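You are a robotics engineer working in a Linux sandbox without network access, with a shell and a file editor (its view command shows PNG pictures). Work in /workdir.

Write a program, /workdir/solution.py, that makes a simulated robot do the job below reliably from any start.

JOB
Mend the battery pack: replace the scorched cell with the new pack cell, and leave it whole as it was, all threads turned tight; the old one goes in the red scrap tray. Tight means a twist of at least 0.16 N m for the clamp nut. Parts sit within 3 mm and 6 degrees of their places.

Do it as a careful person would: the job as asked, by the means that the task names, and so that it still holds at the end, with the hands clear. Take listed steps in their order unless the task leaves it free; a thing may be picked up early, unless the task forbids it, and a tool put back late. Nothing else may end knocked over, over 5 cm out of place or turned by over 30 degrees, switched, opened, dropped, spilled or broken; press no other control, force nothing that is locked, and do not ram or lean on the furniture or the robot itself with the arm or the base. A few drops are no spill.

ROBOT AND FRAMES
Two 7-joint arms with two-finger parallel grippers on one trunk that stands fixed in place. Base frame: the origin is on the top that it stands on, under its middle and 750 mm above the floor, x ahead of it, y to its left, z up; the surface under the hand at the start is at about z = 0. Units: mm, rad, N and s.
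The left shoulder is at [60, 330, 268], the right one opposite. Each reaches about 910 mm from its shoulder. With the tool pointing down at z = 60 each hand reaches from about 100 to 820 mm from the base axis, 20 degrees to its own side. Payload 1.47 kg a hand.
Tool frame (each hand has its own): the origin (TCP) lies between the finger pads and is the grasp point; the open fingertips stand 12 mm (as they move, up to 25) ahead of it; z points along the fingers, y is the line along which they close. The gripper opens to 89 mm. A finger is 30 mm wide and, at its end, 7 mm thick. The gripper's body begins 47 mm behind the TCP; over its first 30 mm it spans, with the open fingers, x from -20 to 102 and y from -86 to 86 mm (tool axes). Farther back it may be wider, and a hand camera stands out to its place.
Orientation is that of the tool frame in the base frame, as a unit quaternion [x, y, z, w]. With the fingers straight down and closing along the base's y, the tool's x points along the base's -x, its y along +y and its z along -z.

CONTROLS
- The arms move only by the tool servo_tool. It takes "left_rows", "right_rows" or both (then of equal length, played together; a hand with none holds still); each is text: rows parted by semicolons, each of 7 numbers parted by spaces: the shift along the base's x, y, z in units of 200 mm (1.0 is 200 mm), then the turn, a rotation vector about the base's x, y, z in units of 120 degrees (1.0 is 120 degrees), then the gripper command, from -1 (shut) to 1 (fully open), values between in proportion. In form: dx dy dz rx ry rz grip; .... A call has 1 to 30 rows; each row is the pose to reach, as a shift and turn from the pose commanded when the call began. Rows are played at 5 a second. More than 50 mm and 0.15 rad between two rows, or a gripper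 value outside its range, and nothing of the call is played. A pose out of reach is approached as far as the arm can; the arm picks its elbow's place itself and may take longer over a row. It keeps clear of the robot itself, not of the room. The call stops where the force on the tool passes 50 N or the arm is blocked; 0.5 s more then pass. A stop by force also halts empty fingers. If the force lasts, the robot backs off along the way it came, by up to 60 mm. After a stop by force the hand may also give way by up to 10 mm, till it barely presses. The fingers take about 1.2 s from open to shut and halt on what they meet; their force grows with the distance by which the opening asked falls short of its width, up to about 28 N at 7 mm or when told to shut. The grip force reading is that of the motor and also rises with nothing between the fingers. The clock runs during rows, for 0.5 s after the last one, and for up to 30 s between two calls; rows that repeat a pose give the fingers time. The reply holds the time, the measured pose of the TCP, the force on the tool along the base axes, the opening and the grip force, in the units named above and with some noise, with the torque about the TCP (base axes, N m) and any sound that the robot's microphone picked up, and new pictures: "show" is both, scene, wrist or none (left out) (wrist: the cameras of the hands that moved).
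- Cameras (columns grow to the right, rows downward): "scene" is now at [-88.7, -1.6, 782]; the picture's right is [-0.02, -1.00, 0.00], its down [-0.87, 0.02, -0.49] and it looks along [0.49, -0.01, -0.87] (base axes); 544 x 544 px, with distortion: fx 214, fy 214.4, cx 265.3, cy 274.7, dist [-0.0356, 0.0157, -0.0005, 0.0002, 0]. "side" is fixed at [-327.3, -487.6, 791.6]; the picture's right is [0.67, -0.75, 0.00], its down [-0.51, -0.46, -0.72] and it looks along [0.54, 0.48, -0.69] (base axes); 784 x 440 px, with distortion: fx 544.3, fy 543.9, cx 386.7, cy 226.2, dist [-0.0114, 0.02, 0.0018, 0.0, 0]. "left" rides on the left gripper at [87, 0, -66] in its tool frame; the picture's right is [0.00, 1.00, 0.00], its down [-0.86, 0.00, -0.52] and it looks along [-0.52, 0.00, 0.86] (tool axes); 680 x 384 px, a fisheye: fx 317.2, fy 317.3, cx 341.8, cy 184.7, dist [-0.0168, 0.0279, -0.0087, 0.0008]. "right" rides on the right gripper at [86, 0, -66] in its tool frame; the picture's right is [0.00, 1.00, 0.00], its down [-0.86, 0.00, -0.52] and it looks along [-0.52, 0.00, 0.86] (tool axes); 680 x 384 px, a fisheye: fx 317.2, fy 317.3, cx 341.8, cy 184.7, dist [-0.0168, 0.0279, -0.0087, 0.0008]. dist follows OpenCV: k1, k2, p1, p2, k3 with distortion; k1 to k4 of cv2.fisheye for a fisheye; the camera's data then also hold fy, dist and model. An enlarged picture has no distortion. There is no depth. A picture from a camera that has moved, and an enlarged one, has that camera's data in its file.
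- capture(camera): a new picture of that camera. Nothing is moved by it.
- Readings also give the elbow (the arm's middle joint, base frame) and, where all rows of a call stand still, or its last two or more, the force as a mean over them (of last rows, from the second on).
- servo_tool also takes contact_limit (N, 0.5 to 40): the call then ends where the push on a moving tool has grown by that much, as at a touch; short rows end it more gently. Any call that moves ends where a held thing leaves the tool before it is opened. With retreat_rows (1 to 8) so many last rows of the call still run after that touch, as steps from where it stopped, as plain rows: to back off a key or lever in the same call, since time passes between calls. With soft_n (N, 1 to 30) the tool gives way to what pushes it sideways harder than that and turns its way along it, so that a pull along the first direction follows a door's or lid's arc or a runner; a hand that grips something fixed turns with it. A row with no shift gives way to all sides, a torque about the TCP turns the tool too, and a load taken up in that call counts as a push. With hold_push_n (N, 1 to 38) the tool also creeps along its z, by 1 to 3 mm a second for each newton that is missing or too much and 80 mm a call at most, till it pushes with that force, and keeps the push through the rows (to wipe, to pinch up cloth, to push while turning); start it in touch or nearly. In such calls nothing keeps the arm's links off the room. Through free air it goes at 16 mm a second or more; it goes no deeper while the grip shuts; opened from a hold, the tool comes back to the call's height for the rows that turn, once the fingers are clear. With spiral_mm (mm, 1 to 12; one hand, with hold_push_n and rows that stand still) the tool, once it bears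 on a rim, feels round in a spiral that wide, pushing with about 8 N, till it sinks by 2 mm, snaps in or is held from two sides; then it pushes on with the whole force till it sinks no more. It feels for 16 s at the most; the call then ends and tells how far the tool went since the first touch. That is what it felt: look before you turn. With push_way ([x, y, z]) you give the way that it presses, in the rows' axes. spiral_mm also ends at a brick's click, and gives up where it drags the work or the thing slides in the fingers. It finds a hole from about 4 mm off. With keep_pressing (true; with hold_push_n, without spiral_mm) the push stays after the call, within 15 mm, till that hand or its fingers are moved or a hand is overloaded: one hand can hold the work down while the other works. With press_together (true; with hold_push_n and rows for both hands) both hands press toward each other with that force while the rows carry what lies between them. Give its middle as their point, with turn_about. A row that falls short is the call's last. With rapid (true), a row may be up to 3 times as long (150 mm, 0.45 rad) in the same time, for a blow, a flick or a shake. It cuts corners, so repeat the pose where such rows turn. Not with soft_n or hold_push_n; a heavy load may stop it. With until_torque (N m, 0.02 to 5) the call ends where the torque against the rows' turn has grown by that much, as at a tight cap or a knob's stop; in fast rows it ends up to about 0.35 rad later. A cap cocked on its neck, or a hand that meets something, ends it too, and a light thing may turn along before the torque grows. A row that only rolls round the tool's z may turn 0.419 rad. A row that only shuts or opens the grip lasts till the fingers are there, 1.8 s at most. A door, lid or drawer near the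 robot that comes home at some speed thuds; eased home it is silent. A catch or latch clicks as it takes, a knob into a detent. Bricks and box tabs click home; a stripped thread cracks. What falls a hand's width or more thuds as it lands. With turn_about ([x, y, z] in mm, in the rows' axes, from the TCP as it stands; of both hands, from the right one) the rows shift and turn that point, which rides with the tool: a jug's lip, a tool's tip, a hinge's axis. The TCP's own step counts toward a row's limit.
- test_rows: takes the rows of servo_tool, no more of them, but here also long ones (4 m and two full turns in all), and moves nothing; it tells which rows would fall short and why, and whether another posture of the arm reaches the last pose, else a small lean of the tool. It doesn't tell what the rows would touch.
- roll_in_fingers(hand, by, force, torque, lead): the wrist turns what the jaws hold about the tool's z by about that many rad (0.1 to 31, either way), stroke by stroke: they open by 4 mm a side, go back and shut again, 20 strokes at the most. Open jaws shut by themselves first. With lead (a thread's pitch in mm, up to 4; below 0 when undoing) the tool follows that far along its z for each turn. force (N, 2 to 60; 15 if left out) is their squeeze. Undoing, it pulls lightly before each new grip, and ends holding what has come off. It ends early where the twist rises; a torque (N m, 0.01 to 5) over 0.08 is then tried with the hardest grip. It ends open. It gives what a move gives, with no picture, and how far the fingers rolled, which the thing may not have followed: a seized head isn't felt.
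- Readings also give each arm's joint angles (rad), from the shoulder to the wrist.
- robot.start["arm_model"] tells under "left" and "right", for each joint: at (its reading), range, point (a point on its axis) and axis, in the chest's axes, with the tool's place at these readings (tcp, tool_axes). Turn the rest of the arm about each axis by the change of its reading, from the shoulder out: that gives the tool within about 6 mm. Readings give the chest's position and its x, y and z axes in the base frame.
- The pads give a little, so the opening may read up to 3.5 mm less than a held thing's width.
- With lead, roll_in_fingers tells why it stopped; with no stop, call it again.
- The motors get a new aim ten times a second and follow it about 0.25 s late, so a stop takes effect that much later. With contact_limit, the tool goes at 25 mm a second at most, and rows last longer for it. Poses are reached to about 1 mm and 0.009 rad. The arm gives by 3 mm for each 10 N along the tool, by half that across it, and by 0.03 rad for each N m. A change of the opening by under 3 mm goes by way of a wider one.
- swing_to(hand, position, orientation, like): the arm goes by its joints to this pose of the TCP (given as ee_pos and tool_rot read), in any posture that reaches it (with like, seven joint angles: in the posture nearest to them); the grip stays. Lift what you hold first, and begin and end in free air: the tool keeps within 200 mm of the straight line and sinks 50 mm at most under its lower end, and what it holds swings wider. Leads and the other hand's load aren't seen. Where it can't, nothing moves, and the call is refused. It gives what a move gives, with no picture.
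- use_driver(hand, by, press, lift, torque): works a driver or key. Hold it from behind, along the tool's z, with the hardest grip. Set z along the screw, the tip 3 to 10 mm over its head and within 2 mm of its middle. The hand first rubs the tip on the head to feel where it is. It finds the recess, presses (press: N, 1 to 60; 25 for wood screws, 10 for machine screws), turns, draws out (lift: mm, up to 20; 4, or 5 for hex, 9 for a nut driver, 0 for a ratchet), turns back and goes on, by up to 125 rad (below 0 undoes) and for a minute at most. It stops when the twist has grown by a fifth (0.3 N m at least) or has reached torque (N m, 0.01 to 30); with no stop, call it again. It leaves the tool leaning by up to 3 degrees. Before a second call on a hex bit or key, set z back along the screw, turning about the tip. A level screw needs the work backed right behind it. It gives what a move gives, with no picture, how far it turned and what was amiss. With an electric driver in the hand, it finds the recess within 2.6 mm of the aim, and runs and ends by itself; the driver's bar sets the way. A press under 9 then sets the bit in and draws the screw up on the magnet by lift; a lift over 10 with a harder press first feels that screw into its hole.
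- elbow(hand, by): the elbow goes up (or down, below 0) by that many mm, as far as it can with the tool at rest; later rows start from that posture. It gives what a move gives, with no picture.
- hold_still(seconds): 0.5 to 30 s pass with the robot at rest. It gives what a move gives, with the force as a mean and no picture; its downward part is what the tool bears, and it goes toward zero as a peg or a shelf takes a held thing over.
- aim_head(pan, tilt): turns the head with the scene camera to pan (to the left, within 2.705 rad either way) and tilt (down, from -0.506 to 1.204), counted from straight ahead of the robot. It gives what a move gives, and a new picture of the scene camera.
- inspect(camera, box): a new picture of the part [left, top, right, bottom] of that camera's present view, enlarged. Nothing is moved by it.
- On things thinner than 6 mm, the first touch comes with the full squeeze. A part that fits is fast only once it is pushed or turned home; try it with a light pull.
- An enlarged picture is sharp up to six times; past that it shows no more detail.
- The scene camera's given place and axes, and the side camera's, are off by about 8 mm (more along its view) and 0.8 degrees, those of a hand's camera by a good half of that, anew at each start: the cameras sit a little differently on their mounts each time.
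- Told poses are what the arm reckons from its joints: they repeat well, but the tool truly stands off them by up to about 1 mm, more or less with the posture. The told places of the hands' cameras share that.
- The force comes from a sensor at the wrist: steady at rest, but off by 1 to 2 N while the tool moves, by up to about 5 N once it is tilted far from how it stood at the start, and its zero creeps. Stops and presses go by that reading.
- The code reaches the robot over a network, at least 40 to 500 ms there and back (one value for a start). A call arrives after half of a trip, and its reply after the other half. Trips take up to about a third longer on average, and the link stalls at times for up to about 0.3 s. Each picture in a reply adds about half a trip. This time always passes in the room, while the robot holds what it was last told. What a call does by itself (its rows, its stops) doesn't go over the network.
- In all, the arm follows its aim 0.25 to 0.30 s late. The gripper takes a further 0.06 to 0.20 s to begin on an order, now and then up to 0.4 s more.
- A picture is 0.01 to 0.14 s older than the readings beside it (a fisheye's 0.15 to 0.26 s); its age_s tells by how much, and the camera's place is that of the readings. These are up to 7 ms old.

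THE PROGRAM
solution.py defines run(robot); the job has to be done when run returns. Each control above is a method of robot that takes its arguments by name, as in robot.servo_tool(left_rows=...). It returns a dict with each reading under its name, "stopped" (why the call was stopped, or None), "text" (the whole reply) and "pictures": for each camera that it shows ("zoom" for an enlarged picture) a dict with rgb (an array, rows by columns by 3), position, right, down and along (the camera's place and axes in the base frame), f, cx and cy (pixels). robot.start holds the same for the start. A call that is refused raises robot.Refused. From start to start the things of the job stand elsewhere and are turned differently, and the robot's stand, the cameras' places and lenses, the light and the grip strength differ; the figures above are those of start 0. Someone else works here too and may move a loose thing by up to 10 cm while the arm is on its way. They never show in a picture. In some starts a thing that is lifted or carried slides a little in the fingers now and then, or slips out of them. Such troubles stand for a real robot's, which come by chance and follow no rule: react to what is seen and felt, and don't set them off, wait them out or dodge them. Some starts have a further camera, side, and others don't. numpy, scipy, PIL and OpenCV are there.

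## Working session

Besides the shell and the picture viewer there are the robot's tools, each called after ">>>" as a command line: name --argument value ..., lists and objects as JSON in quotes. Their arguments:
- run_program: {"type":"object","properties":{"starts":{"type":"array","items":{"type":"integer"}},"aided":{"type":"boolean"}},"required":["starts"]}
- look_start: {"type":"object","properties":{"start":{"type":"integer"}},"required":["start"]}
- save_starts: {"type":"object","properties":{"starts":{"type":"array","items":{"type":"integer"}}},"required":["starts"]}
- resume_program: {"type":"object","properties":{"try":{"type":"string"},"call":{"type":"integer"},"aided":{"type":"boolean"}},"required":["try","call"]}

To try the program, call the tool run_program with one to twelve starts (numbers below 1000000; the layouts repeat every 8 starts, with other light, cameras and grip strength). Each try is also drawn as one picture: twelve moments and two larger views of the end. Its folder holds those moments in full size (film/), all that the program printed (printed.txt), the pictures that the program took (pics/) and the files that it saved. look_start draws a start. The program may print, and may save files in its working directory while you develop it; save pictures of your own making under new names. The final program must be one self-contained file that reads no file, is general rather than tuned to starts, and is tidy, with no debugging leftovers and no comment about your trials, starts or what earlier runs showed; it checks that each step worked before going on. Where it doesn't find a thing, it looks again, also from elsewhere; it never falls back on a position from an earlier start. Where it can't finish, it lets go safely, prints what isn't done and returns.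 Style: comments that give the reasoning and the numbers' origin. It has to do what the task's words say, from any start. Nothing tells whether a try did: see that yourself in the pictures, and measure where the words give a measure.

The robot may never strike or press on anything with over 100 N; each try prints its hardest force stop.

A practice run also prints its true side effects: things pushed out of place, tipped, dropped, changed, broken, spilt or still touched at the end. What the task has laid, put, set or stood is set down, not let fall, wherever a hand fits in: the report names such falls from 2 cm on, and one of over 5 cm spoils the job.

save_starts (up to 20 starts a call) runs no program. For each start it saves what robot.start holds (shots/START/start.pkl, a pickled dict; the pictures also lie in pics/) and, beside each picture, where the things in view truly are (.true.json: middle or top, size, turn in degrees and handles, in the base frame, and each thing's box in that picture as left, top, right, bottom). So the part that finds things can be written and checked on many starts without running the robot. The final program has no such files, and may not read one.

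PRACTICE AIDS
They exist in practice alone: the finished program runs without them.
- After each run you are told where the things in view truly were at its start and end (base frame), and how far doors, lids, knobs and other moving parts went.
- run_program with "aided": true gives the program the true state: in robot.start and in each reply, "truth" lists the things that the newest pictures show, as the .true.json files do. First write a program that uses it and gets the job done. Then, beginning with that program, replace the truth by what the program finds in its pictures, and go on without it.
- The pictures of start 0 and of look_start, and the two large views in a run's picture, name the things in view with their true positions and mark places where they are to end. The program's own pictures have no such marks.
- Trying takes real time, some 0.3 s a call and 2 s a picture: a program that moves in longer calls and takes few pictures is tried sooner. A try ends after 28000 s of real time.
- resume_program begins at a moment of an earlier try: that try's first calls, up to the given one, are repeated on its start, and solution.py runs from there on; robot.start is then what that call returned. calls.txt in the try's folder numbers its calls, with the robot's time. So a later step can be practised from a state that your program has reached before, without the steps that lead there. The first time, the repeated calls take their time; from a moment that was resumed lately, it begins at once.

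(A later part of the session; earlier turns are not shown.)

```bash
cd /workdir && awk '$1>=215 && $1<=260' runs/077_start152/log.txt | cut -c1-220; cat runs/077_start152/printed.txt | tail -20; cat t44.py
```

```text
215 t498 take_off/locate/spot/new/sight/zoom inspect
215 t498 SIGHT bus bar [ 299.2 -366. 6. 90. -0. ] 0.95 0.95 0.97 0.95 
215 t498 ## Done: taking off the bus bar
215 t498 ROUTE [ 300. -366. 153. 90. 0.] [ 243. -282. 153. 93. 0.] [125. 41. 154. 96. 0.]
215 t498 ROUTE [ 300. -366. 153. 90. 0.] [ 243. -282. 153. 93. 0.] [125. 41. 154. 96. 0.]
216 t504 find_scorched_cell/see_pack/locate/lookouts/travel r [125.7 41.9 153.3] f [-0.1 0.6 0.2] tq 0.01 w 54.2 g 0.1 q [ 0.8 -0.2 0.6 2.5 0.2 0.9 -0.4]  
217 t504 find_scorched_cell/see_pack/locate/look capture
218 t504 find_scorched_cell/see_pack/locate/spot/new/sight/zoom inspect
218 t504 SIGHT spacer [125.3 40.9 64. 96.5 0. ] 0.72 0.72 0.72 0.69 
218 t504 ## Done: finding the scorched cell
219 t507 scrap/see_pack/locate/lookouts/travel r [125.9 41.7 153.3] f [-0.1 0. 0.1] tq 0.0 w 54.2 g 0.1 q [ 0.8 -0.2 0.6 2.5 0.2 0.9 -0.4]  
220 t507 scrap/see_pack/locate/look capture
221 t507 scrap/see_pack/locate/spot/new/sight/zoom inspect
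221 t507 SIGHT spacer [125.3 41. 64. 96.6 0. ] 0.71 0.71 0.71 0.68 
222 t510 scrap/take/reach_down/travel r [127.3 29.8 118.5] f [-0.6 0. -0.6] tq 0.03 w 25.9 g 0.0 q [ 0.8 0.1 0.7 2.3 -0.1 1.2 -0.2]  
223 t512 scrap/take/reach_down/settle r [127.4 29.7 118.5] f [-0.8 0.2 -0.4] tq 0.03 w 25.9 g 0.2 q [ 0.8 0.1 0.7 2.3 -0.1 1.2 -0.2]  
224 t513 scrap/take/reach_down/settle r [126.3 29.7 119.7] f [-0.7 0.1 -0.6] tq 0.02 w 25.9 g 0.1 q [ 0.8 0.1 0.7 2.3 -0.1 1.2 -0.2]  
225 t516 scrap/take/reach_down/feel r [126.9 28.9 93.9] f [-0.6 0.4 -0.4] tq 0.03 w 25.9 g 0.1 q [ 0.8 0.2 0.7 2.3 -0.2 1.1 -0.1]  
226 t517 scrap/take/grasp/set_opening r [126.9 30.1 94.4] f [-0.6 0.1 -0.1] tq 0.04 w 18.5 g 28.0 q [ 0.8 0.2 0.7 2.3 -0.2 1.1 -0.1]  
227 t519 scrap/take/lift_load/lift_out r [126.8 29.6 96.4] f [-0.6 0.2 -0.9] tq 0.02 w 18.5 g 27.7 q [ 0.8 0.2 0.7 2.3 -0.2 1.1 -0.1]  
228 t521 scrap/take/lift_load/lift_out r [126.9 29.7 99.2] f [-0.6 0.2 -0.7] tq 0.02 w 18.5 g 27.9 q [ 0.8 0.1 0.7 2.3 -0.2 1.1 -0.1]  
229 t523 scrap/take/lift_load/lift_out r [125.6 29.8 148.2] f [-0.8 0. -0.3] tq 0.03 w 0.0 g 22.7 q [ 0.8 0. 0.7 2.2 -0.1 1.2 -0.2] stopped in row 8 (right hand): the held thing left the tool; the commanded pose is now t
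229 t523 ## Trying again: the scorched cell slipped out of the fingers
230 t525 back_off r [125.9 29.9 187.6] f [-0.4 -0.2 -0.3] tq 0.02 w 0.0 g 22.1 q [ 0.8 -0. 0.7 2.2 -0.1 1.4 -0.2]  
231 t527 look_for/new/touch/travel r [126.9 27.8 134.5] f [ 0.1 -0.1 0.5] tq 0.0 w 0.0 g 23.0 q [ 0.8 -0.3 0.6 2.6 0.2 0.8 -0.5]  
232 t528 look_for/new/touch/set_opening r [126.8 27.8 134.6] f [-0.1 -0.1 0.4] tq 0.0 w 0.0 g 22.3 q [ 0.8 -0.3 0.6 2.6 0.2 0.8 -0.5]  
233 t530 look_for/new/touch/settle r [127. 27.7 129.4] f [ 0.2 -0. 0.3] tq 0.0 w 0.0 g 22.7 q [ 0.8 -0.2 0.6 2.6 0.2 0.8 -0.5]  
234 t531 look_for/new/touch/settle r [127. 27.8 129.5] f [ 0.1 -0. 0.4] tq 0.0 w 0.0 g 22.8 q [ 0.8 -0.2 0.6 2.6 0.2 0.8 -0.5]  
235 t536 look_for/new/touch/feel r [126.8 28.7 112.8] f [-0.2 -0.3 1.1] tq 0.0 w 0.0 g 22.4 q [ 0.8 -0.2 0.6 2.6 0.2 0.7 -0.4] stopped in row 21 (right hand): the force on the tool changed by as much as was asked; the co
236 t537 look_for/new/touch r [126.8 27.2 134.8] f [ 0.2 -0.3 0.2] tq 0.0 w 0.0 g 21.9 q [ 0.8 -0.3 0.6 2.6 0.2 0.8 -0.5]  
236 t537 TOUCH scorched cell 87.8
237 t539 look_for/locate/lookouts/travel r [125.2 26.9 219. ] f [ 0. -0.3 0.5] tq -0.02 w 38.5 g 0.2 q [ 0.8 -0.4 0.5 2.4 0.2 1.1 -0.5]  
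238 t539 look_for/locate/look capture
239 t539 look_for/locate/spot/new/sight/zoom inspect
240 t539 look_for/locate/spot/new/sight/zoom inspect
241 t539 look_for/locate/spot/new/sight/zoom inspect
242 t539 look_for/locate/spot/new/sight/zoom inspect
242 t539 SIGHT scorched cell 0 0.00 0.29 0.17 0.23 0.15 0
243 t539 look_for/locate/spot/new/sight/zoom inspect
244 t539 look_for/locate/spot/new/sight/zoom inspect
245 t539 look_for/locate/spot/new/sight/zoom inspect
246 t539 look_for/locate/spot/new/sight/zoom inspect
246 t539 SIGHT scorched cell 0 0.16 0.27 0.19 0.27 0.08 0
247 t546 look_for/locate/lookouts/travel r [125.2 27.2 379.1] f [ 0.1 -0.5 1.3] tq 0.02 w 38.5 g 0.1 q [ 0.9 -0.7 0.3 2.3 0.4 1.2 -0.6]  
248 t546 look_for/locate/look capture
249 t546 look_for/locate/spot/new/sight/zoom inspect
250 t546 look_for/locate/spot/new/sight/zoom inspect
251 t546 look_for/locate/spot/new/sight/zoom inspect
252 t546 look_for/locate/spot/new/sight/zoom inspect
252 t546 SIGHT scorched cell 0 0.42 0.40 0.08 0.25 0.17 0
253 t546 look_for/locate/spot/new/sight/zoom inspect
254 t546 look_for/locate/spot/new/sight/zoom inspect
255 t546 look_for/locate/spot/new/sight/zoom inspect
256 t546 look_for/locate/spot/new/sight/zoom inspect
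256 t546 SIGHT scorched cell 0 0.27 0.39 0.39 0.15 0.15 0
256 t546 ROUTE [126. 28. 379. 97. 20.] [ 203. -225. 389. 48. 10.] [ 280. -478. 400. 0. 0.]
257 t556 look_for/locate/lookouts/use/travel r [ 280. -479.5 400.1] f [ 0.2 -0.7 0.4] tq 0.0 w 60.5 g 0.1 q [ 0.2 -0.8 -0.4 2.1 -0.3 1.8 -0.2]  
258 t557 look_for/locate/lookouts/use/travel/swing r [ 280. -478.1 399.7] f [-0.3 -0.1 0.4] tq 0.0 w 60.5 g 0.0 q [ 0.5 -0.9 -0.5 2.1 -0.4 1.8 -0. ]  
258 t557 ROUTE [280. 479. 400. 0. 0.] [293. 380. 277. -42. 0.] [125. 41. 154. -83. 0.]
259 t562 look_for/locate/lookouts/use/travel l [124.8 40.6 153.5] f [-0.3 -0.7 -0.1] tq -0.01 w 53.9 g 0.0 q [ 1.3 -0.5 0. 2.7 0. 0.9 -0.1]  
260 t562 look_for/locate/lookouts/use/look capture
229 Trying again: the scorched cell slipped out of the fingers
404 Giving up: the scorched cell is nowhere to be seen
404 Not done: putting the scorched cell in the red tray; fitting the new cell; fitting the bus bar; fitting the pressure pad
import re,glob,numpy as np
S=[]
for d in sorted(glob.glob('runs/07[146]_*')+glob.glob('runs/067*')):
    cur=None;idle=0;head=None
    for l in open(d+'/log.txt'):
        m=re.search(r'f \[([^]]*)\] tq (\S+)',l)
        if 'SIGHT lid [' in l:
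            h=float(l.split('[')[1].split(']')[0].split()[3])
            if S and S[-1][0]==d and S[-1][3][1] is None and cur is None: S[-1][3][1]=h
            head=h
        if 'draw_tight/reach_down/settle' in l: idle=float(m.group(2));fi=float(m.group(1).split()[2]);cur=[];F=[]
        elif re.search(r'tighten/draw_tight [rl] ',l) and cur is not None:
            if skip: skip=False
            else: cur.append(float(m.group(2))-idle);F.append(float(m.group(1).split()[2])-fi)
        elif 'draw_tight/stroke' in l or 'draw_tight/set_op' in l: skip=True
        elif 'tighten/let_go_of/set' in l: S.append((d,cur,F,[head,None]));cur=None
if __name__=='__main__':
  for d,c,F,h in S:
    r=[0]*16;stop=None
    for i,x in enumerate(c):
        r.append(x)
        if stop is None and np.median(r[-5:])>0.215: stop=i
    k=max(0,next((i for i,x in enumerate(c) if x>0.155),0)-1)
    print(d[-3:],'%3s'%('' if h[1] is None else round(h[1]-h[0])),' '.join('%d%s%s'%(round(100*x),'_'*(F[i]<2),'|'*(i==stop)) for i,x in enumerate(c) if i>=k))
```

```bash
cd /workdir && cat src/e_job.py
```

```text
# ------------------------------------------------------------------- the job

ATTEMPTS = 9
STROKE = 180 * DEG                      # from the wrist's end of roll to where the camera nears the other arm
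NUT_PULL = 2.5                          # N: a nut that bears this pull is on its thread
WIDE_LEAN = 20 * DEG                    # the hand's camera looks back at the fingers; leaning lets it see ahead too
TIGHT = 0.16                            # N m, as the job asks
# A level hand reaches this far to the other arm's side, and clears the pack and the leaflet.
MEETING = np.array([230.0, 110.0, 340.0])


def finger_drop(lean):
    """From the TCP down to the fingers' lowest corner."""
    return FINGERTIP * np.cos(lean) + FINGER_HALF * abs(np.sin(lean))


def grip_stance(thing, heading, lean, depth, play, shift=0):
    """The stance in which the fingers' lowest corner reaches `depth` down the thing's sides, `shift` along it."""
    corner = FINGER_HALF * np.cos(lean) - FINGERTIP * abs(np.sin(lean))
    # Leaning fingers hold near that corner, but 7 mm within their edge.
    place = thing.pose[:3] + turn_of(thing.pose).apply([shift, 0, 0])
    place -= np.sign(lean) * max(7 - corner, 0) * towards(heading)
    return Stance(*place + (finger_drop(lean) - depth) * UP, heading, lean, thing.shape.width + play)


def grips_on(thing, arm, play):
    """All the ways to take a loose thing, as (how awkward it is, stance)."""
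    turns = range(0, 360, 15) if thing.round else (0, 180)
    shifts = [0] if thing.round else np.linspace(-0.37, 0.37, 7) * thing.shape.length
    # A tall thing is taken by its top; for anything else the fingers nearly reach the table.
    lowest = min(thing.height + thing.shape.width / 2 * abs(np.sin(thing.pose[5])), thing.pose[2])
    depth = min(lowest - 1.3, 15)
    for turn, shift, lean in itertools.product(turns, shifts, (0, -10, -20, -30, -35, -40, 15, 30)):
        heading = arm.easiest(thing.pose[3] - arm.plain_twist + turn * DEG, thing.pose)
        awkward = 1.7 * abs(lean - thing.best_lean) + abs(shift)
        awkward += 5 * abs(heading - arm.aim.heading) if thing.round else turn / 3
        yield awkward, grip_stance(thing, heading, lean * DEG, depth, play, shift)


def touches_on(thing, arm):
    """The stances that set the shut fingertips on a flat thing, the plainest first."""
    edge = turn_of(thing.pose).apply([0, thing.shape.width / 2 - 3, 0])
    shifts = np.array([0, -0.2, 0.2, -0.35, 0.35, -0.44, 0.44]) * thing.shape.length
    headings = arm.easiest(thing.pose[3] + COMPASS, thing.pose)
    for lean, side, shift, heading in itertools.product((0, 15, -15, 30, -30, 45, 55), (0, -1, 1), shifts, headings):
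        touch = grip_stance(thing, heading, lean * DEG, 0, -thing.shape.width, shift)
        yield Stance(*touch.point + side * edge, *touch[3:])


def turned(stance, angle):
    """A stance turned along the posts' thread."""
    return stance._replace(heading=stance.heading + angle).raised(angle / (2 * np.pi) * PITCH)


class Job:
    def __init__(self, robot):
        self.robot = robot
        self.arms = [Arm(robot, 'left'), Arm(robot, 'right')]
        self.arm = self.arms[0]         # one arm works at a time, the other is at rest
        self.spacer, self.plates, self.tray = make_spacer(), make_plates(), make_tray()
        self.nuts = [make_nut('left nut', POST), make_nut('right nut', -POST)]
        self.cells = self.old_cell, self.new_cell = make_scorched_cell(), make_new_cell()
        self.room = Room(self.arms, [*make_frame(), self.spacer, *self.plates, *self.nuts, *self.cells, self.tray])
        self.tight_top = {}             # the height of each nut as it was found, by touch
        self.tried = []                 # grips and touches on the thing at hand that have not got it

    def steps(self):
        """All there is to do, in its order, as (words, action, arguments)."""
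        return [('finding the pack', self.get_ready),
                *((f'looking round with the {arm.side} hand', self.survey, arm) for arm in self.arms),
                ('finding the new cell and the red tray', self.find_the_rest),
                *((f'taking off the {t.name}', self.take_off, t) for t in self.nuts + self.plates[::-1]),
                ('finding the scorched cell', self.find_scorched_cell),
                ('putting the scorched cell in the red tray', self.scrap, self.old_cell),
                *((f'fitting the {t.name}', self.install, t) for t in [self.new_cell] + self.plates),
                *((f'screwing on the {t.name}', self.screw_on, t) for t in self.nuts[::-1]),
                ('tightening the nuts', self.tighten)]

    def persist(self, action, *arguments):
        """Does a step, and does it over where it has not worked."""
        lost = None
        for attempt in range(ATTEMPTS):
            try:
                if attempt:
                    self.back_off()
                if self.arm.wound_up:
                    self.arm.unwind()
                if lost:
                    self.look_for(lost)
                    lost = None
                return action(*arguments)
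            except Misfit as trouble:
                print(f'Trying again: {trouble}')
                if isinstance(trouble, Lost):
                    lost = trouble.thing
        raise Stuck(f'it did not work in {ATTEMPTS} attempts')

    def back_off(self):
        """Frees the hand: what it holds is parked, anything else is let go."""
        arm = self.arm
        if arm.load:
            self.lift_load(max(POST_TOP + 12 + arm.load.height - arm.load_pose()[2], 10))
        else:
            if arm.stance.opening > 3:
                arm.set_opening(min(arm.stance.opening + 8, 60))
            arm.move(arm.aim.raised(40), step=8, strict=False)
        # Well over on the other side, the hand may be at the end of its reach or hemmed in by the other arm.
        nearer = Stance(*0.94 * arm.aim.point + 0.06 * arm.ready.point, *arm.aim[3:])
        if arm.is_across(arm.aim) and self.room.lift(arm, nearer, 8) <= 0:
            arm.move(nearer, step=8, strict=False)
        if arm.load:
            self.park()
            self.see_pack()

    def travel(self, goal):
        way = self.room.route(self.arm, goal)
        if not way:
            raise Misfit(f'there is no way for the {self.arm.side} hand')
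        self.arm.move(*way, pause=1)

    def use(self, arm):
        """Changes arms. Each reckons places a little differently, so it glances at the pack for itself."""
        if arm is not self.arm:
            self.travel(self.arm.rest)
            self.arm, layer = arm, self.top_layer()
            self.travel(self.above(layer, layer.pose))
            if self.sight(layer, arm.look(), layer.pose, 110):
                self.place_pack(layer.pose)

    def gets_to(self, arm, *stances):
        """The working arm may be in the other's way, so it is taken to its rest before that one is tested."""
        if arm is not self.arm and apart(self.arm.aim, self.arm.rest) > 10:
            self.travel(self.arm.rest)
        return self.room.leads_to(arm, *stances)

    @property
    def other_arm(self):
        return self.arms[self.arm is self.arms[0]]

    def nearest_arm(self, place):
        return min(self.arms, key=lambda arm: apart(arm.shoulder, place))

    def arm_for(self, place):
        """The working arm goes on, unless it is empty and the place is well over on the other's side."""
        return self.other_arm if self.arm.is_across(place) and not self.arm.load else self.arm

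    # Finding things

    def get_ready(self):
        for arm in self.arms:
            arm.unwind()
        self.find_pack_and_leaflet()

    def survey(self, arm):
        self.arm = arm
        self.calibrate()
        self.travel(arm.ready._replace(lean=WIDE_LEAN, opening=88))
        self.room.surveys[arm.side] = view = arm.look()
        for thing in (self.tray, self.new_cell):
            if thing.pose is None:
                self.sight(thing, view, arm.ready, 240)
        self.travel(arm.rest)

    def find_the_rest(self):
        """Nothing is taken apart before all that the job needs has been seen."""
        for thing in (self.tray, self.new_cell):
            if thing.pose is None:
                self.locate(thing)

    def find_pack_and_leaflet(self):
        """By the head's camera, to within some 20 mm."""
        lid, drawing = self.plates[-1], make_drawing()
        for pan, tilt in ((0, 1.2), (0, 0.95), (0.5, 1.1), (-0.5, 1.1)):
            view = View(self.robot.aim_head(pan=pan, tilt=tilt)['pictures']['scene'])
            for pose in rough_poses(view, lid, (250, 0), lid.seat, 250):
                # The true lid has a nut on either end.
                ends = [at(pose[:3] + nut.station * towards(pose[3]), nut.seat - 3) for nut in self.nuts]
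                blue = [at(pose[:3] + x * towards(pose[3]), lid.seat) for x in (-35, 0, 35)]
                if not min(view.share('blue', p, 8) for p in blue) > 0.6 > max(view.share('blue', p, 6) for p in ends):
                    continue
                for place in rough_poses(view, drawing, (250, 0), drawing.height, 250):
                    if apart(place, pose) > 90:
                        self.place_pack([*pose[:3], np.pi / 2 + wrap(pose[3] - np.pi / 2, np.pi)])
                        self.room.drawing = place[:2]
                        return
        raise Stuck('the pack and its leaflet are not to be seen')

    def calibrate(self):
        """Finds how the hand's camera sits on its mount, from six views of the closed pack.

        As told, it is some 5 mm and 0.5 degrees off; the holes allow 1 mm.
        """
        arm, lid = self.arm, self.plates[-1]
        rims, views, poses, before = self.rims_of(lid), [], [], lid.pose
        for shift, z, turn in ((0, 310, 0), (0, 195, 0), (45, 195, 80), (-45, 195, 80), (0, 195, 150), (0, 310, 150)):
            heading = arm.easiest(lid.pose[3], lid.pose, np.pi)
            place = lid.pose[:3] + shift * towards(heading)
            place[0] = max(place[0], 105)       # the open hand passes the mast from here on
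            self.travel(Stance(*at(place, z), heading - np.sign(heading) * turn * DEG, 0, 70))
            view, spread = arm.look(), (10, 10, 10, 0.1, 0, 0)
            guesses = [pose for error in (-8, 8) for pose in rough_poses(view, lid, lid.pose, lid.seat + error, 110, 2)
                       if apart(pose, self.room.drawing) > 70]
            pose, _ = best_fit(view, rims, guesses + [lid.pose], spread)
            views.append(arm.zoom(view, lid, pose))
            pose, quality = fit_pose(views[-1], rims, pose, spread)
            if quality < SEEN:
                raise Misfit('the lid is not clearly seen')
            pose[3] = lid.pose[3] + wrap(pose[3] - lid.pose[3], np.pi)
            poses.append(pose)
            self.place_pack(pose)
        pose, arm.fix, quality = mounting(views, poses, Outline(rims), lid.seat)
        if quality < SEEN:
            arm.fix = np.zeros(6)
            raise Misfit('the views of the pack do not agree')
        self.place_pack(pose)
        # What the head's camera got wrong about the pack, it got wrong about the leaflet too.
        if apart(pose, before) < 35:
            self.room.drawing = self.room.drawing + (pose - before)[:2]

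    def seat_of(self, thing):
        pack = self.spacer.pose
        return np.array([*at(pack[:3] + thing.station * towards(pack[3]), thing.seat), pack[3], 0, 0])

    def along_pack(self, arm):
        return arm.easiest(self.spacer.pose[3] - arm.plain_twist, self.spacer.pose)

    def place_pack(self, pose):
        self.spacer.pose = np.array(pose)
        for thing in self.room.things:
            if thing.in_pack:
                thing.pose = self.seat_of(thing)

    def top_layer(self):
        return [layer for layer in [self.spacer] + self.plates if layer.in_pack][-1]

    def rims_of(self, thing):
        """The nuts hide the ends of the lid, and stand in for them."""
        nuts = [nut for nut in self.nuts if nut.in_pack and thing is self.plates[-1]]
        return [*thing.rims, *(NUT_RIM._replace(x=nut.station, z=NUT_RIM.z + nut.height) for nut in nuts)]

    def see_pack(self):
        """Looks where the pack is now (it is loose), and that its top layer lies as it should."""
        layer = self.top_layer()
        view = self.locate(layer)
        self.place_pack(layer.pose)
        return view

    def levels(self, thing, place, reach=0):
        """The heights at which the top of a level thing can be, within `reach` of that place."""
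        if thing.in_pack:
            return [thing.seat]
        levels = [thing.height]
        if (thing is self.new_cell and thing.round) or (thing is not self.tray and self.tray.covers(place)):
            # A plate is too long to reach a tray's floor.
            levels.append(thing.height + (self.tray.height if thing in self.plates else TRAY_FLOOR))
        if thing is not self.tray and self.spacer.covers(place, 30 + reach):
            tops = [] if thing in self.cells else [max(self.top_layer().seat, CELL_TOP), POST_TOP]
            levels += [z + thing.height for z in [BASE_TOP] + tops]
        return levels

    def highest(self, thing, pose):
        """How high a loose thing can lie there; a cloth or another part may prop it up by 35 mm."""
        return max(self.levels(thing, pose)) + 35 + thing.shape.length / 2 * abs(np.sin(pose[4]))

    def sight(self, thing, view, centre, span, least=0):
        """Looks for a thing in a view. Notes its pose and returns how well it fits, or 0 if it is not there."""
        rims, last = self.rims_of(thing), thing.pose
        turning = 0 if thing.round else 0.1
        colour = rims[0].colour
        alike = {'red': [self.tray], 'orange': self.plates[:1]}.get(colour, []) if thing.fallen else []
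        view.overlook(alike, colour)
        heights = {round(z / 25): z for z in self.levels(thing, centre, span / 3)[::-1]}.values()
        possible = functools.partial(self.has_room, thing)
        blots = [blot for z in heights for blot in rough_poses(view, thing, centre, z, span, 3, possible)]
        blots.sort(key=lambda blot: apart(blot, centre))
        if last is not None and possible(last):
            blots.append(last)
        # One small or narrow outline by itself is more easily matched by chance.
        slight = thing in self.nuts or thing.tipped or (thing.round and thing.fallen)
        best = least = max(least, 0.5 if slight else SEEN)
        for blot in blots:
            close = self.arm.zoom(view, thing, blot).overlook(alike, colour)
            guesses = [blot] + rough_poses(close, thing, blot, blot[2], 10, 1)
            if last is not None and apart(last, blot) < 25:
                guesses.append(last * [1, 1, 1, 1, 0, 0])
            pose, quality = best_fit(close, rims, guesses, (5, 5, 5, turning, 0, 0))
            level = min(self.levels(thing, pose), key=lambda z: abs(z - pose[2]))
            if abs(level - pose[2]) < (0.06 if thing.tipped else 0.035) * (close.origin[2] - level):
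< truncated lines 289-553 >
...opening(0)
            arm.load, arm.hold = part, Hold(depth * UP, twist, lean)
        finally:
            if not helper.load:
                helper.set_opening(waiting.opening)
            helper.move(helper.aim._replace(z=waiting.z), waiting, helper.rest)
            arm.move(level._replace(lean=0))

    def reach_down(self, grip):
        self.travel(grip.raised(25))
        self.arm.settle(grip.raised(25))
        if self.arm.feel(grip, 4) and self.arm.stance.z > grip.z + 2:
            raise Misfit('the fingers met something on their way down')

    def take(self, thing, grip, height):
        self.reach_down(grip)
        self.arm.grasp(thing)
        self.lift_load(height)

    def lift_load(self, height):
        arm, thing = self.arm, self.arm.load
        # The heaviest plate weighs 1.4 N, and the posts rub a little.
        if not arm.lift_out(height, NUT_PULL if thing in self.nuts else 5):
            arm.release()
            raise Lost(thing, 'is caught on the pack')

    def measure_hold(self):
        """Looks how the load sits in the fingers now; tells whether it showed clearly."""
        arm, thing = self.arm, self.arm.load
        expected = arm.load_pose()
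        view = arm.zoom(arm.look(), thing, expected)
        slid = [expected + [*arm.turn.apply([x, 0, z]), 0, 0, 0] for x in (-4, 0, 4) for z in range(-8, 9, 4)]
        tilted = [guess + [0, 0, 0, 0, tilt, 0] for guess in slid[::2] for tilt in (-0.15, 0, 0.15)]
        # The fingers hide half of a cell; of anything else, more has to show.
        seen, least = False, SEEN if thing in self.cells else 1.33 * SEEN
        # Depth and tilt show poorly in one view, so a change is believed only if it fits much better.
        for guesses, shift, tilt in (([expected], 0.7, 0), (slid, 3, 0), (tilted, 3, 0.1)):
            spread = (shift, shift, shift, 0 if thing.round else 0.01, tilt, 0)
            pose, quality = best_fit(view, thing.rims, guesses, spread, reaches=(3, 2, 1.5, 1.5))
            if quality > least:
                arm.note_hold(pose)
                seen, least = True, 1.33 * quality
        return seen

    def set_down(self, pose):
        arm, thing = self.arm, self.arm.load
        self.travel(arm.stance_for(pose).raised(35))
        # A plate may have tipped in the fingers; nuts and cells hang straight.
        if thing in self.plates:
            self.measure_hold()
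        goal = arm.stance_for(pose)
        arm.move(goal.raised(25))
        # A plate that hangs askew by 10 degrees touches 12 mm early.
        if not arm.feel(goal.raised(-12), 2.5, step=2) or arm.stance.z > goal.z + (8 if thing.round else 20):
            self.room.blocks.append((disc(30), pose))
            raise Misfit(f'the {thing.name} did not come to stand where it should')
        arm.release()
        arm.move(arm.aim.raised(30), step=10)

    def park(self):
        """The new cell goes back to where it stood, anything else to a free place."""
        load, later = self.arm.load, [plate for plate in self.plates if plate.in_pack and self.old_cell.in_pack]
        if load is self.new_cell and load.pose[2] >= load.forms[0].height:
            return self.set_down(load.pose)
        # When the table is full, a corner of the hand may reach over the things round a place.
        for others, risk in ((later, 0), (later, 4), ([], 0), ([], 12)):
            pose = self.room.parking_place(self.arm, others, risk)
            if pose is not None:
                return self.set_down(pose)
        if load.pose[2] > load.height + 4:
            raise Stuck(f'there is no free place for the {load.name}')
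        self.set_down(load.pose)        # it was taken from the table, so there at least is room

    # Opening the pack

    def take_off(self, thing):
        if thing.in_pack:
            # The parts are parked on the side where the scorched cell has to go.
            self.use(self.nearest_arm(self.tray.pose))
            self.see_pack()
            if thing in self.nuts:
                self.unscrew(thing)
            else:
                grip = grip_stance(thing, self.along_pack(self.arm), 0, thing.height - 1, 8)
                self.take(thing, grip, POST_TOP + 12 + thing.height - thing.seat)
        else:
            self.pick_up(thing)
        self.park()
        self.locate(thing)

    def scrap(self, cell):
        if cell.in_pack:
            self.use(self.nearest_arm(self.tray.pose))
            self.see_pack()
            # The spacer leaves 11 mm of the cell free. The lean lets the hand work near its own shoulder.
            self.take(cell, grip_stance(cell, self.along_pack(self.arm), -20 * DEG, 9.5, 8), 75)
        elif not self.tray.holds(cell):
            self.pick_up(cell, 2)
        if self.arm.load:
            self.locate(self.tray)
            self.set_down(self.place_in_tray())
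        self.locate(self.tray)
        self.locate(cell)
        if not self.tray.holds(cell):
            raise Misfit(f'the {cell.name} is not in the {self.tray.name}')

    def place_in_tray(self):
        arm, cell, tray = self.arm, self.arm.load, self.tray.pose
        spots = [tray[:3] + turn_of(tray).apply([x, y, 0]) for x in (0, -12, 12, -24, 24) for y in (0, -9, 9)]
        # A lying cell and the fingers beside it fit in up to 0.6 rad askew.
        lengthwise = [tray[3] + turn + skew for skew in (0, -0.3, 0.3, -0.6, 0.6) for turn in (0, np.pi)]
        headings = arm.bearing(tray) + np.array([0, -1, 1]) if cell.round else lengthwise
        poses = np.array([[*at(spot, TRAY_FLOOR + cell.height), way, 0, 0] for way in headings for spot in spots])
        lifts = self.room.lift(arm, [arm.stance_for(pose) for pose in poses], 8)
        for pose in poses[np.argsort(np.maximum(lifts, self.tray.height), kind='stable')][:45]:
            if self.room.leads_to(arm, arm.stance_for(pose)):
                return pose
        raise Misfit(f'the hand does not get into the {self.tray.name} with this grip')

    # Closing the pack

    def install(self, thing):
        if not thing.in_pack:
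            self.fetch(thing)
            self.insert(thing)
        self.see_pack()

    def bring_over(self, thing, heading):
        """Holds the load exactly over its seat, just higher than the posts. Returns the stance in the seat."""
        arm, seat = self.arm, self.seat_of(thing)
        seat[3] = heading
        lift = POST_TOP + 6 + thing.height - thing.seat
        self.travel(arm.stance_for(seat).raised(lift + 10))
        if not self.measure_hold():
            raise Misfit(f'the {thing.name} does not show clearly in the fingers')
        arm.settle(arm.stance_for(seat).raised(lift))
        return arm.stance_for(seat)

    def insert(self, thing):
        arm = self.arm
        goal = self.bring_over(thing, self.along_pack(arm) if thing.round else self.spacer.pose[3])
        # The fingers meet the spacer some 4 mm before a cell is home; it sinks the rest by itself.
        home = max(goal.z, SPACER_TOP + finger_drop(goal.lean))
        for _ in range(8):
            before = arm.stance.z
            if not arm.feel(arm.aim._replace(z=home - 5), 5, step=2):
                raise Misfit(f'the {thing.name} has missed the pack')
            if arm.stance.z < home + 2.5:
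                break
            if arm.stance.z < before - 1.5:
                continue                # it only rubbed, and is still sinking
            # A plate that rests on a post's tip stops at least 10 mm short. One that is
            # lower is on both posts, and moving it about would drag the pack along.
            if not thing.round and arm.stance.z < home + 7:
                arm.press(7)
                break
            arm.press(7, spiral_mm=4)
            if apart(arm.stance, goal) > 10:
                raise Misfit(f'the {thing.name} does not find its way in')
        else:
            raise Misfit(f'the {thing.name} does not go in')
        arm.release()
        thing.in_pack, thing.pose = True, self.seat_of(thing)
        arm.move(arm.aim.raised(30), step=10)
        if thing.round and abs(self.touch(thing) - thing.seat) > 2:
            raise Stuck(f'the {thing.name} has not sunk into its seat')

    def touch(self, thing, reach=13):
        """The height of a part's top in the pack, felt with the shut fingers from `reach` over its seat."""
        arm, seat = self.arm, self.seat_of(thing)
        stance = Stance(*seat[:3] + FINGERTIP * UP, self.along_pack(arm), 0, 0)
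        self.travel(stance.raised(reach + 5)._replace(opening=arm.aim.opening))
        arm.set_opening(0)
        arm.settle(stance.raised(reach))
        arm.feel(stance.raised(-5), 3, step=1)
        top = arm.stance.z - FINGERTIP
        arm.move(stance.raised(reach + 5))
        return top

    # The nuts

    def at_nut(self, nut, top, side):
        """The open hand round the head of a nut, wound to one side of its stroke."""
        seat = self.seat_of(nut)
        heading = self.arm.bearing(seat) / 8 + side * STROKE / 2
        return Stance(*at(seat, top + FINGERTIP - 12), heading, 0, nut.shape.width + 8)

    def stroke(self, nut, angle):
        """Takes a new grip and turns the nut by `angle` (above 0 undoes it), following the thread."""
        arm = self.arm
        start = self.at_nut(nut, 0, -np.sign(angle))._replace(z=arm.aim.z)
        shut = start._replace(opening=0)
        arm.move(start._replace(heading=arm.aim.heading), start, shut, turned(shut, angle))
        if arm.stance.opening < nut.shape.width - 6:
            nut.in_pack = False
            raise Lost(nut, 'has left its post')

    def let_go_of(self, nut):
        self.arm.set_opening(nut.shape.width + 8)
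        self.arm.move(self.arm.aim.raised(25), step=10)

    def top_of(self, nut):
        top = self.touch(nut)
        if top < nut.seat - 3.5:
            nut.in_pack = False
            raise Lost(nut, 'is not on its post')
        return top

    def unscrew(self, nut):
        arm = self.arm
        top = self.top_of(nut)
        self.tight_top.setdefault(nut, top)
        grip = self.at_nut(nut, top, -1)
        self.reach_down(grip)
        # The thread holds for about seven turns; the post's tip has none.
        for count in range(1, 22):
            self.stroke(nut, STROKE)
            risen = top - self.tight_top[nut] + count * STROKE / (2 * np.pi) * PITCH
            if risen > 6.5 and arm.lift_out(20, NUT_PULL):
                nut.pose[2] = top + arm.stance.z - grip.z
                arm.take_over(nut)
                return
        raise Misfit(f'the {nut.name} does not come off')

    def start_thread(self, nut):
        arm = self.arm
        goal = self.bring_over(nut, self.at_nut(nut, 0, 1).heading)
        if not arm.feel(goal.raised(2), 4, step=1):
            raise Misfit(f'the {nut.name} has missed its post')
        # The post's pointed tip centres the nut, which sinks by 4 mm to the thread.
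        arm.press(4)
        if arm.load_pose()[2] - nut.height > POST_TOP - 1.5:
            raise Misfit(f'the {nut.name} does not slip over its post')
        start = Stance(*arm.stance.point, *goal[3:])
        arm.move(start, turned(start, -STROKE))
        arm.load, nut.in_pack, nut.pose = None, True, self.seat_of(nut)
        for _ in range(2):
            self.stroke(nut, -STROKE)
        if arm.lift_out(20, NUT_PULL):
            arm.load, nut.in_pack = nut, False
            raise Misfit(f'the {nut.name} has not caught its thread')
        self.let_go_of(nut)

    def screw_on(self, nut):
        """Leaves the nut 1 mm short: drawn down alone, it would lever up the lid's other end."""
        if not nut.in_pack:
            self.fetch(nut)
            self.start_thread(nut)
        for _ in range(3):
            self.see_pack()
            top = self.top_of(nut)
            angle = (top - self.tight_top[nut] - 0.7) / PITCH * 2 * np.pi
            if angle < np.pi:
                return
            self.reach_down(self.at_nut(nut, top, 1))
            count = int(angle / STROKE) + 1
            for _ in range(count):
                self.stroke(nut, -angle / count)
            self.let_go_of(nut)
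        raise Misfit(f'the {nut.name} does not go down its thread')

    def tighten(self):
        # The first nut is tried again once the second bears on the lid as well.
        for nut in self.nuts + self.nuts[:1]:
            self.see_pack()
            self.draw_tight(nut)
            self.let_go_of(nut)
        self.see_pack()
        for nut in self.nuts:
            if abs(self.touch(nut) - self.tight_top[nut]) > 2:
                raise Stuck(f'the {nut.name} is tight, but not at the height that it had')

    def draw_tight(self, nut):
        """Turns on in small steps, and no further than needed.

        The twist grows over the last half turn. A single reading is off by up to
        0.1 N m, so the last few together have to exceed TIGHT by a safe margin.
        """
        arm, twists = self.arm, [0.0] * 16
        grip = self.at_nut(nut, self.tight_top[nut] + 2.5, 1)
        self.reach_down(grip)
        for _ in range(16):
            self.stroke(nut, -0.01)
            # 2 mm lower the arm bears down with 5 N, which keeps the loose pack from turning along.
            # The push fades as the fingers creep down the nut; under 2 N they take a new grip.
            arm.move(arm.aim.raised(-2))
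            end, pushes = arm.aim.heading - STROKE + 0.3, []
            while arm.aim.heading > end and (len(pushes) < 4 or max(pushes[-2:]) > 2):
                arm.move(turned(arm.aim, -0.12 if max(twists[-3:]) > 0.12 else -0.3))
                twists.append(arm.twist - arm.idle_twist)
                pushes.append(arm.force - arm.idle_force)
                means = [np.mean(twists[-n:]) - margin for n, margin in ((3, 0.11), (6, 0.08), (16, 0.04))]
                if max(*means, np.median(twists[-5:]) - 0.065) > TIGHT:
                    return
            arm.set_opening(grip.opening)
            arm.move(arm.aim._replace(z=grip.z))
        raise Stuck(f'the {nut.name} does not get tight')

    def finish(self):
        """Leaves the hands empty and clear of the work."""
        try:
            self.back_off()
        except (Misfit, Stuck):
            if self.arm.load:
                self.arm.feel(self.arm.aim._replace(z=FINGERTIP))
                self.arm.release()
        self.travel(self.arm.rest)


def run(robot):
    job = Job(robot)
    steps = job.steps()
    try:
        while steps:
            job.persist(*steps[0][1:])
            print('Done:', steps.pop(0)[0])
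    except Exception as reason:         # whatever it was, the hands still have to let go
        print(f'Giving up: {reason}')
        print('Not done:', '; '.join(step[0] for step in steps))
    try:
        job.finish()
    except (Misfit, robot.Refused) as reason:
        print(f'Not done: taking the hand back to its rest ({reason})')
```

```bash
cd /workdir && cat src/d_room.py
```

```text
# ------------------------------------------------------------- keeping clear

CLUTTER = 120.0                         # height allowed for things that the program does not know


class Room:
    """What stands on the table, as a height over each place."""

    def __init__(self, arms, things):
        self.things = things
        # What is fixed, as (shape, pose): the camera mast's foot, bracket and pole,
        # the arms' columns, the walls 650 ahead of the robot and 740 to its right,
        # and the table's far left corner, which belongs to other work.
        self.blocks = [(disc(104), (0, 0, 70, 0)), (Shape(130, 54, 5), (8, 0, 110, 0)), (disc(40), (-25, 0, 800, 0)),
                       *((disc(126), (*arm.shoulder[:2], 340, 0)) for arm in arms),
                       *((Shape(2000, 2000, 0), (x, y, 2000, 0)) for x, y in ((1650, 0), (0, -1740))),
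                       (Shape(200, 600, 0), (560, 530, 265, 0))]
        self.drawing = None             # place of the drawing on the leaflet
        self.surveys = {}               # a wide view of the table from each arm

    def height(self, points, margin, *ignore):
        x, y = points[..., 0], points[..., 1]
        # The leaflet faces the robot. It is 420 wide and 193 deep, and its face
        # rises by 2 in 1 to 265. Its foot's middle is 26 nearer than the drawing
        # and 100 to the left of it.
        depth, aside = x - (self.drawing[0] - 26) + margin, y - (self.drawing[1] + 100)
        height = np.clip(2 * depth, 0, 265) * ((np.abs(aside) < 210 + margin) & (depth < 193 + 2 * margin))
        known = [(t.shape, t.pose) for t in self.things if t.pose is not None and t not in ignore]
        for shape, pose in self.blocks + known:
            (c, s, _), u, v = towards(pose[3]), x - pose[0], y - pose[1]
            height = np.maximum(height, pose[2] * (shape.distance(c * u + s * v, c * v - s * u) < margin))
        return height

    def bare(self, points):
        """Whether the table under these points was empty in the survey of their side."""
        def seen(view):
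            pixels = view.project(points * [1, 1, 0]).reshape(-1, points.shape[-2], 2)
            return view.read(view.mask('table'), pixels).reshape(points.shape[:-1]) > 0.5

        return np.where(points[..., 1] > 0, seen(self.surveys['left']), seen(self.surveys['right']))

    def empty(self, points, ignore):
        return self.bare(points).all() and not self.height(points, 5, ignore).any()

    def lift(self, arm, stances, margin, ignore=None):
        """How much higher each stance has to be, to be in reach and clear of all that is known."""
        stances = np.array(stances, float).reshape(-1, 6)
        body = arm.body(stances)
        overlap = self.height(body, margin, ignore or arm.load) - body[..., 2]
        return np.maximum(overlap.max(1), arm.lift_to_reach(stances, margin))

    def unknown(self, stances, parts):
        """How high these parts of the hand are over things that the program does not know, for each stance."""
        stances = np.array(stances, float)
        points = stances[:, None, :3] + parts @ attitude(stances).inv().as_matrix()
        return np.where(self.bare(points) | (self.height(points, 10) > 0), np.inf, points[..., 2])

    def risk(self, stances):
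        """How deep the gripper's body and the camera dip into where unknown things may be."""
        housing = np.array([(x, y, -67) for x in (75, 100, 125) for y in range(-36, 37, 18)]
                           + [(x, y, -47) for x in (-20, 20) for y in range(-60, 61, 20)])
        return np.maximum(CLUTTER + 10 - self.unknown(stances, housing), 0).mean(1)

    def cramps(self, grips):
        """Whether a finger would come down on an unknown thing as low as a tray's rim, where it is 13 mm thick."""
        tips = np.array([(x, side * (grips[0][5] / 2 + 16), FINGERTIP) for x in (-15, 0, 15) for side in (-1, 1)])
        return self.unknown(grips, tips).min(1) < 25

    def route(self, arm, goal):
        """The stances of a low way to the goal, straight or with one bend; none if there is no way."""
        start, end = np.array(arm.aim), np.array(goal)
        if goal.lean > 40 * DEG:
            end[:3] -= 120 * attitude(goal).apply(UP)       # such a hand comes in along its axis, under a shoulder
        middle, far = (start + end) / 2, apart(start, end) > 40
        detours = [middle + [dx, dy, 0, 0, 0, 0] for dx in range(-120, 121, 30) for dy in range(-120, 121, 60)]
        for margin, bends in ((12, detours) if far else (3, [middle]), (3, detours)):
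            options = []
            for bend in bends:
                way = np.vstack([np.linspace(start, bend, 10), np.linspace(bend, end, 10)])
                way[:, 2] = 0
                lifts = self.lift(arm, way, margin)
                if lifts[0] == OUT_OF_REACH:
                    lifts[0] = start[2]         # the hand is there, whatever the arm's model says
                z = max(lifts.max() + 8, min(start[2], end[2]))
                if bends is detours:
                    z = max(z, CLUTTER + 8 - arm.body(way)[..., 2].min())
                options.append((z + 0.1 * (apart(start, bend) + apart(bend, end)), z, bend))
            _, z, bend = min(options, key=lambda option: option[0])
            if z < 450:
                way = [Stance(*s[:2], max(s[2], z), *s[3:]) for s in (start, bend, end)]
                return way + [Stance(*end)] * (apart(end, goal) > 0) + [goal]
        return []

    def leads_to(self, arm, *stances):
        """Whether the hand gets down to these stances, with 5 mm to spare towards its column, and up again."""
        way = self.route(arm, stances[0].raised(35))
        worst = [Stance(*stance.point - 5 * (towards(arm.bearing(stance)) + UP), *stance[3:]) for stance in stances]
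        return bool(way) and arm.reaches(way + worst + [stances[-1].raised(by) for by in (45, 90, 135, 180)])

    def ways_out(self, thing):
        """The ways in which a thing can slide over the table, lengthwise and then aside; the shortest first."""
        outline, heading = thing.outline_at(thing.pose), thing.pose[3]
        legs = sorted(itertools.product(range(-270, 271, 30), range(-60, 61, 30)), key=np.linalg.norm)[1:]
        # The leaflet and the walls are square to the robot.
        for (far, wide), way in itertools.product(legs, (heading, heading - wrap(heading, np.pi / 2))):
            along, aside = (np.r_[towards(way + turn), 0, 0, 0] for turn in (0, np.pi / 2))
            shifts = np.vstack([np.linspace(0, far * along, 9), np.linspace(0, wide * aside, 3) + far * along])
            # It may rub along what it lies against now. In the survey, things hide some of the table beside them.
            met = self.height(outline + shifts[:, None, :3], -3, thing)
            if np.isin(met, met[0]).all() and self.bare(outline + shifts[-1, :3]).mean() > 0.6:
                yield shifts

    def admits(self, arm, stance, margin, risk):
        """A risk is taken with the cloths and flat things on the right, not with the tall ones on the left."""
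        return self.risk([stance])[0] <= risk * (stance.y < 150) and self.lift(arm, stance, margin) <= 0

    def free_places(self, arm, thing, risk=0, anywhere=False):
        """Poses on empty table, the nearest and roomiest first, where the upright hand can take the thing."""
        # First choice is the table ahead of the arm, with the things square to it.
        side = np.sign(arm.shoulder[1])
        grid = np.mgrid[80:540:20, -560:561:20, :1] if anywhere else np.mgrid[180:540:12, 102:561:12, :1]
        places = grid.reshape(3, -1).T * [1, side, 1]
        places = places[self.bare(places) & (self.height(places, 20, arm.load) == 0)]
        places = sorted(places, key=lambda place: apart(place, arm.shoulder))
        headings = COMPASS if anywhere else side * np.array([-90, 0, 90]) * DEG
        for margin in (24, 15):
            u, v = np.meshgrid(np.linspace(-1, 1, 15) * (thing.shape.length / 2 + 12),
                               np.linspace(-1, 1, 7) * (thing.shape.width / 2 + margin))
            for place, heading in itertools.product(places, headings):
                ground = place + np.outer(u, towards(heading)) + np.outer(v, towards(heading + np.pi / 2))
                grip = Stance(*place[:2], FINGERTIP + 8, arm.easiest(heading, place), 0, thing.shape.width + 16)
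                # Between the columns, the surveys do not tell pale things from the table.
                ahead = ground[:, 0].min() > arm.shoulder[0]
                if ahead and self.empty(ground, arm.load) and self.admits(arm, grip, margin - 12, risk):
                    yield np.array([*place[:2], thing.height, heading + arm.plain_twist, 0, 0])

    def parking_place(self, arm, later=(), risk=0):
        """A pose for the load. The nearest places are left to the `later` parts, so none is carried over another."""
        count = len(self.blocks)
        for thing in later:
            self.blocks += [(thing.shape, pose) for pose in itertools.islice(self.free_places(arm, thing), 1)]
        turns = np.outer(COMPASS if arm.load.round else 0, np.eye(6)[3])
        poses = (pose + turn for anywhere in (False, True) for pose in self.free_places(arm, arm.load, risk, anywhere)
                 for turn in turns if self.admits(arm, arm.stance_for(pose + turn).raised(8), 6, risk))
        pose = next((pose for pose in poses if self.leads_to(arm, arm.stance_for(pose))), None)
        del self.blocks[count:]
        return pose
```

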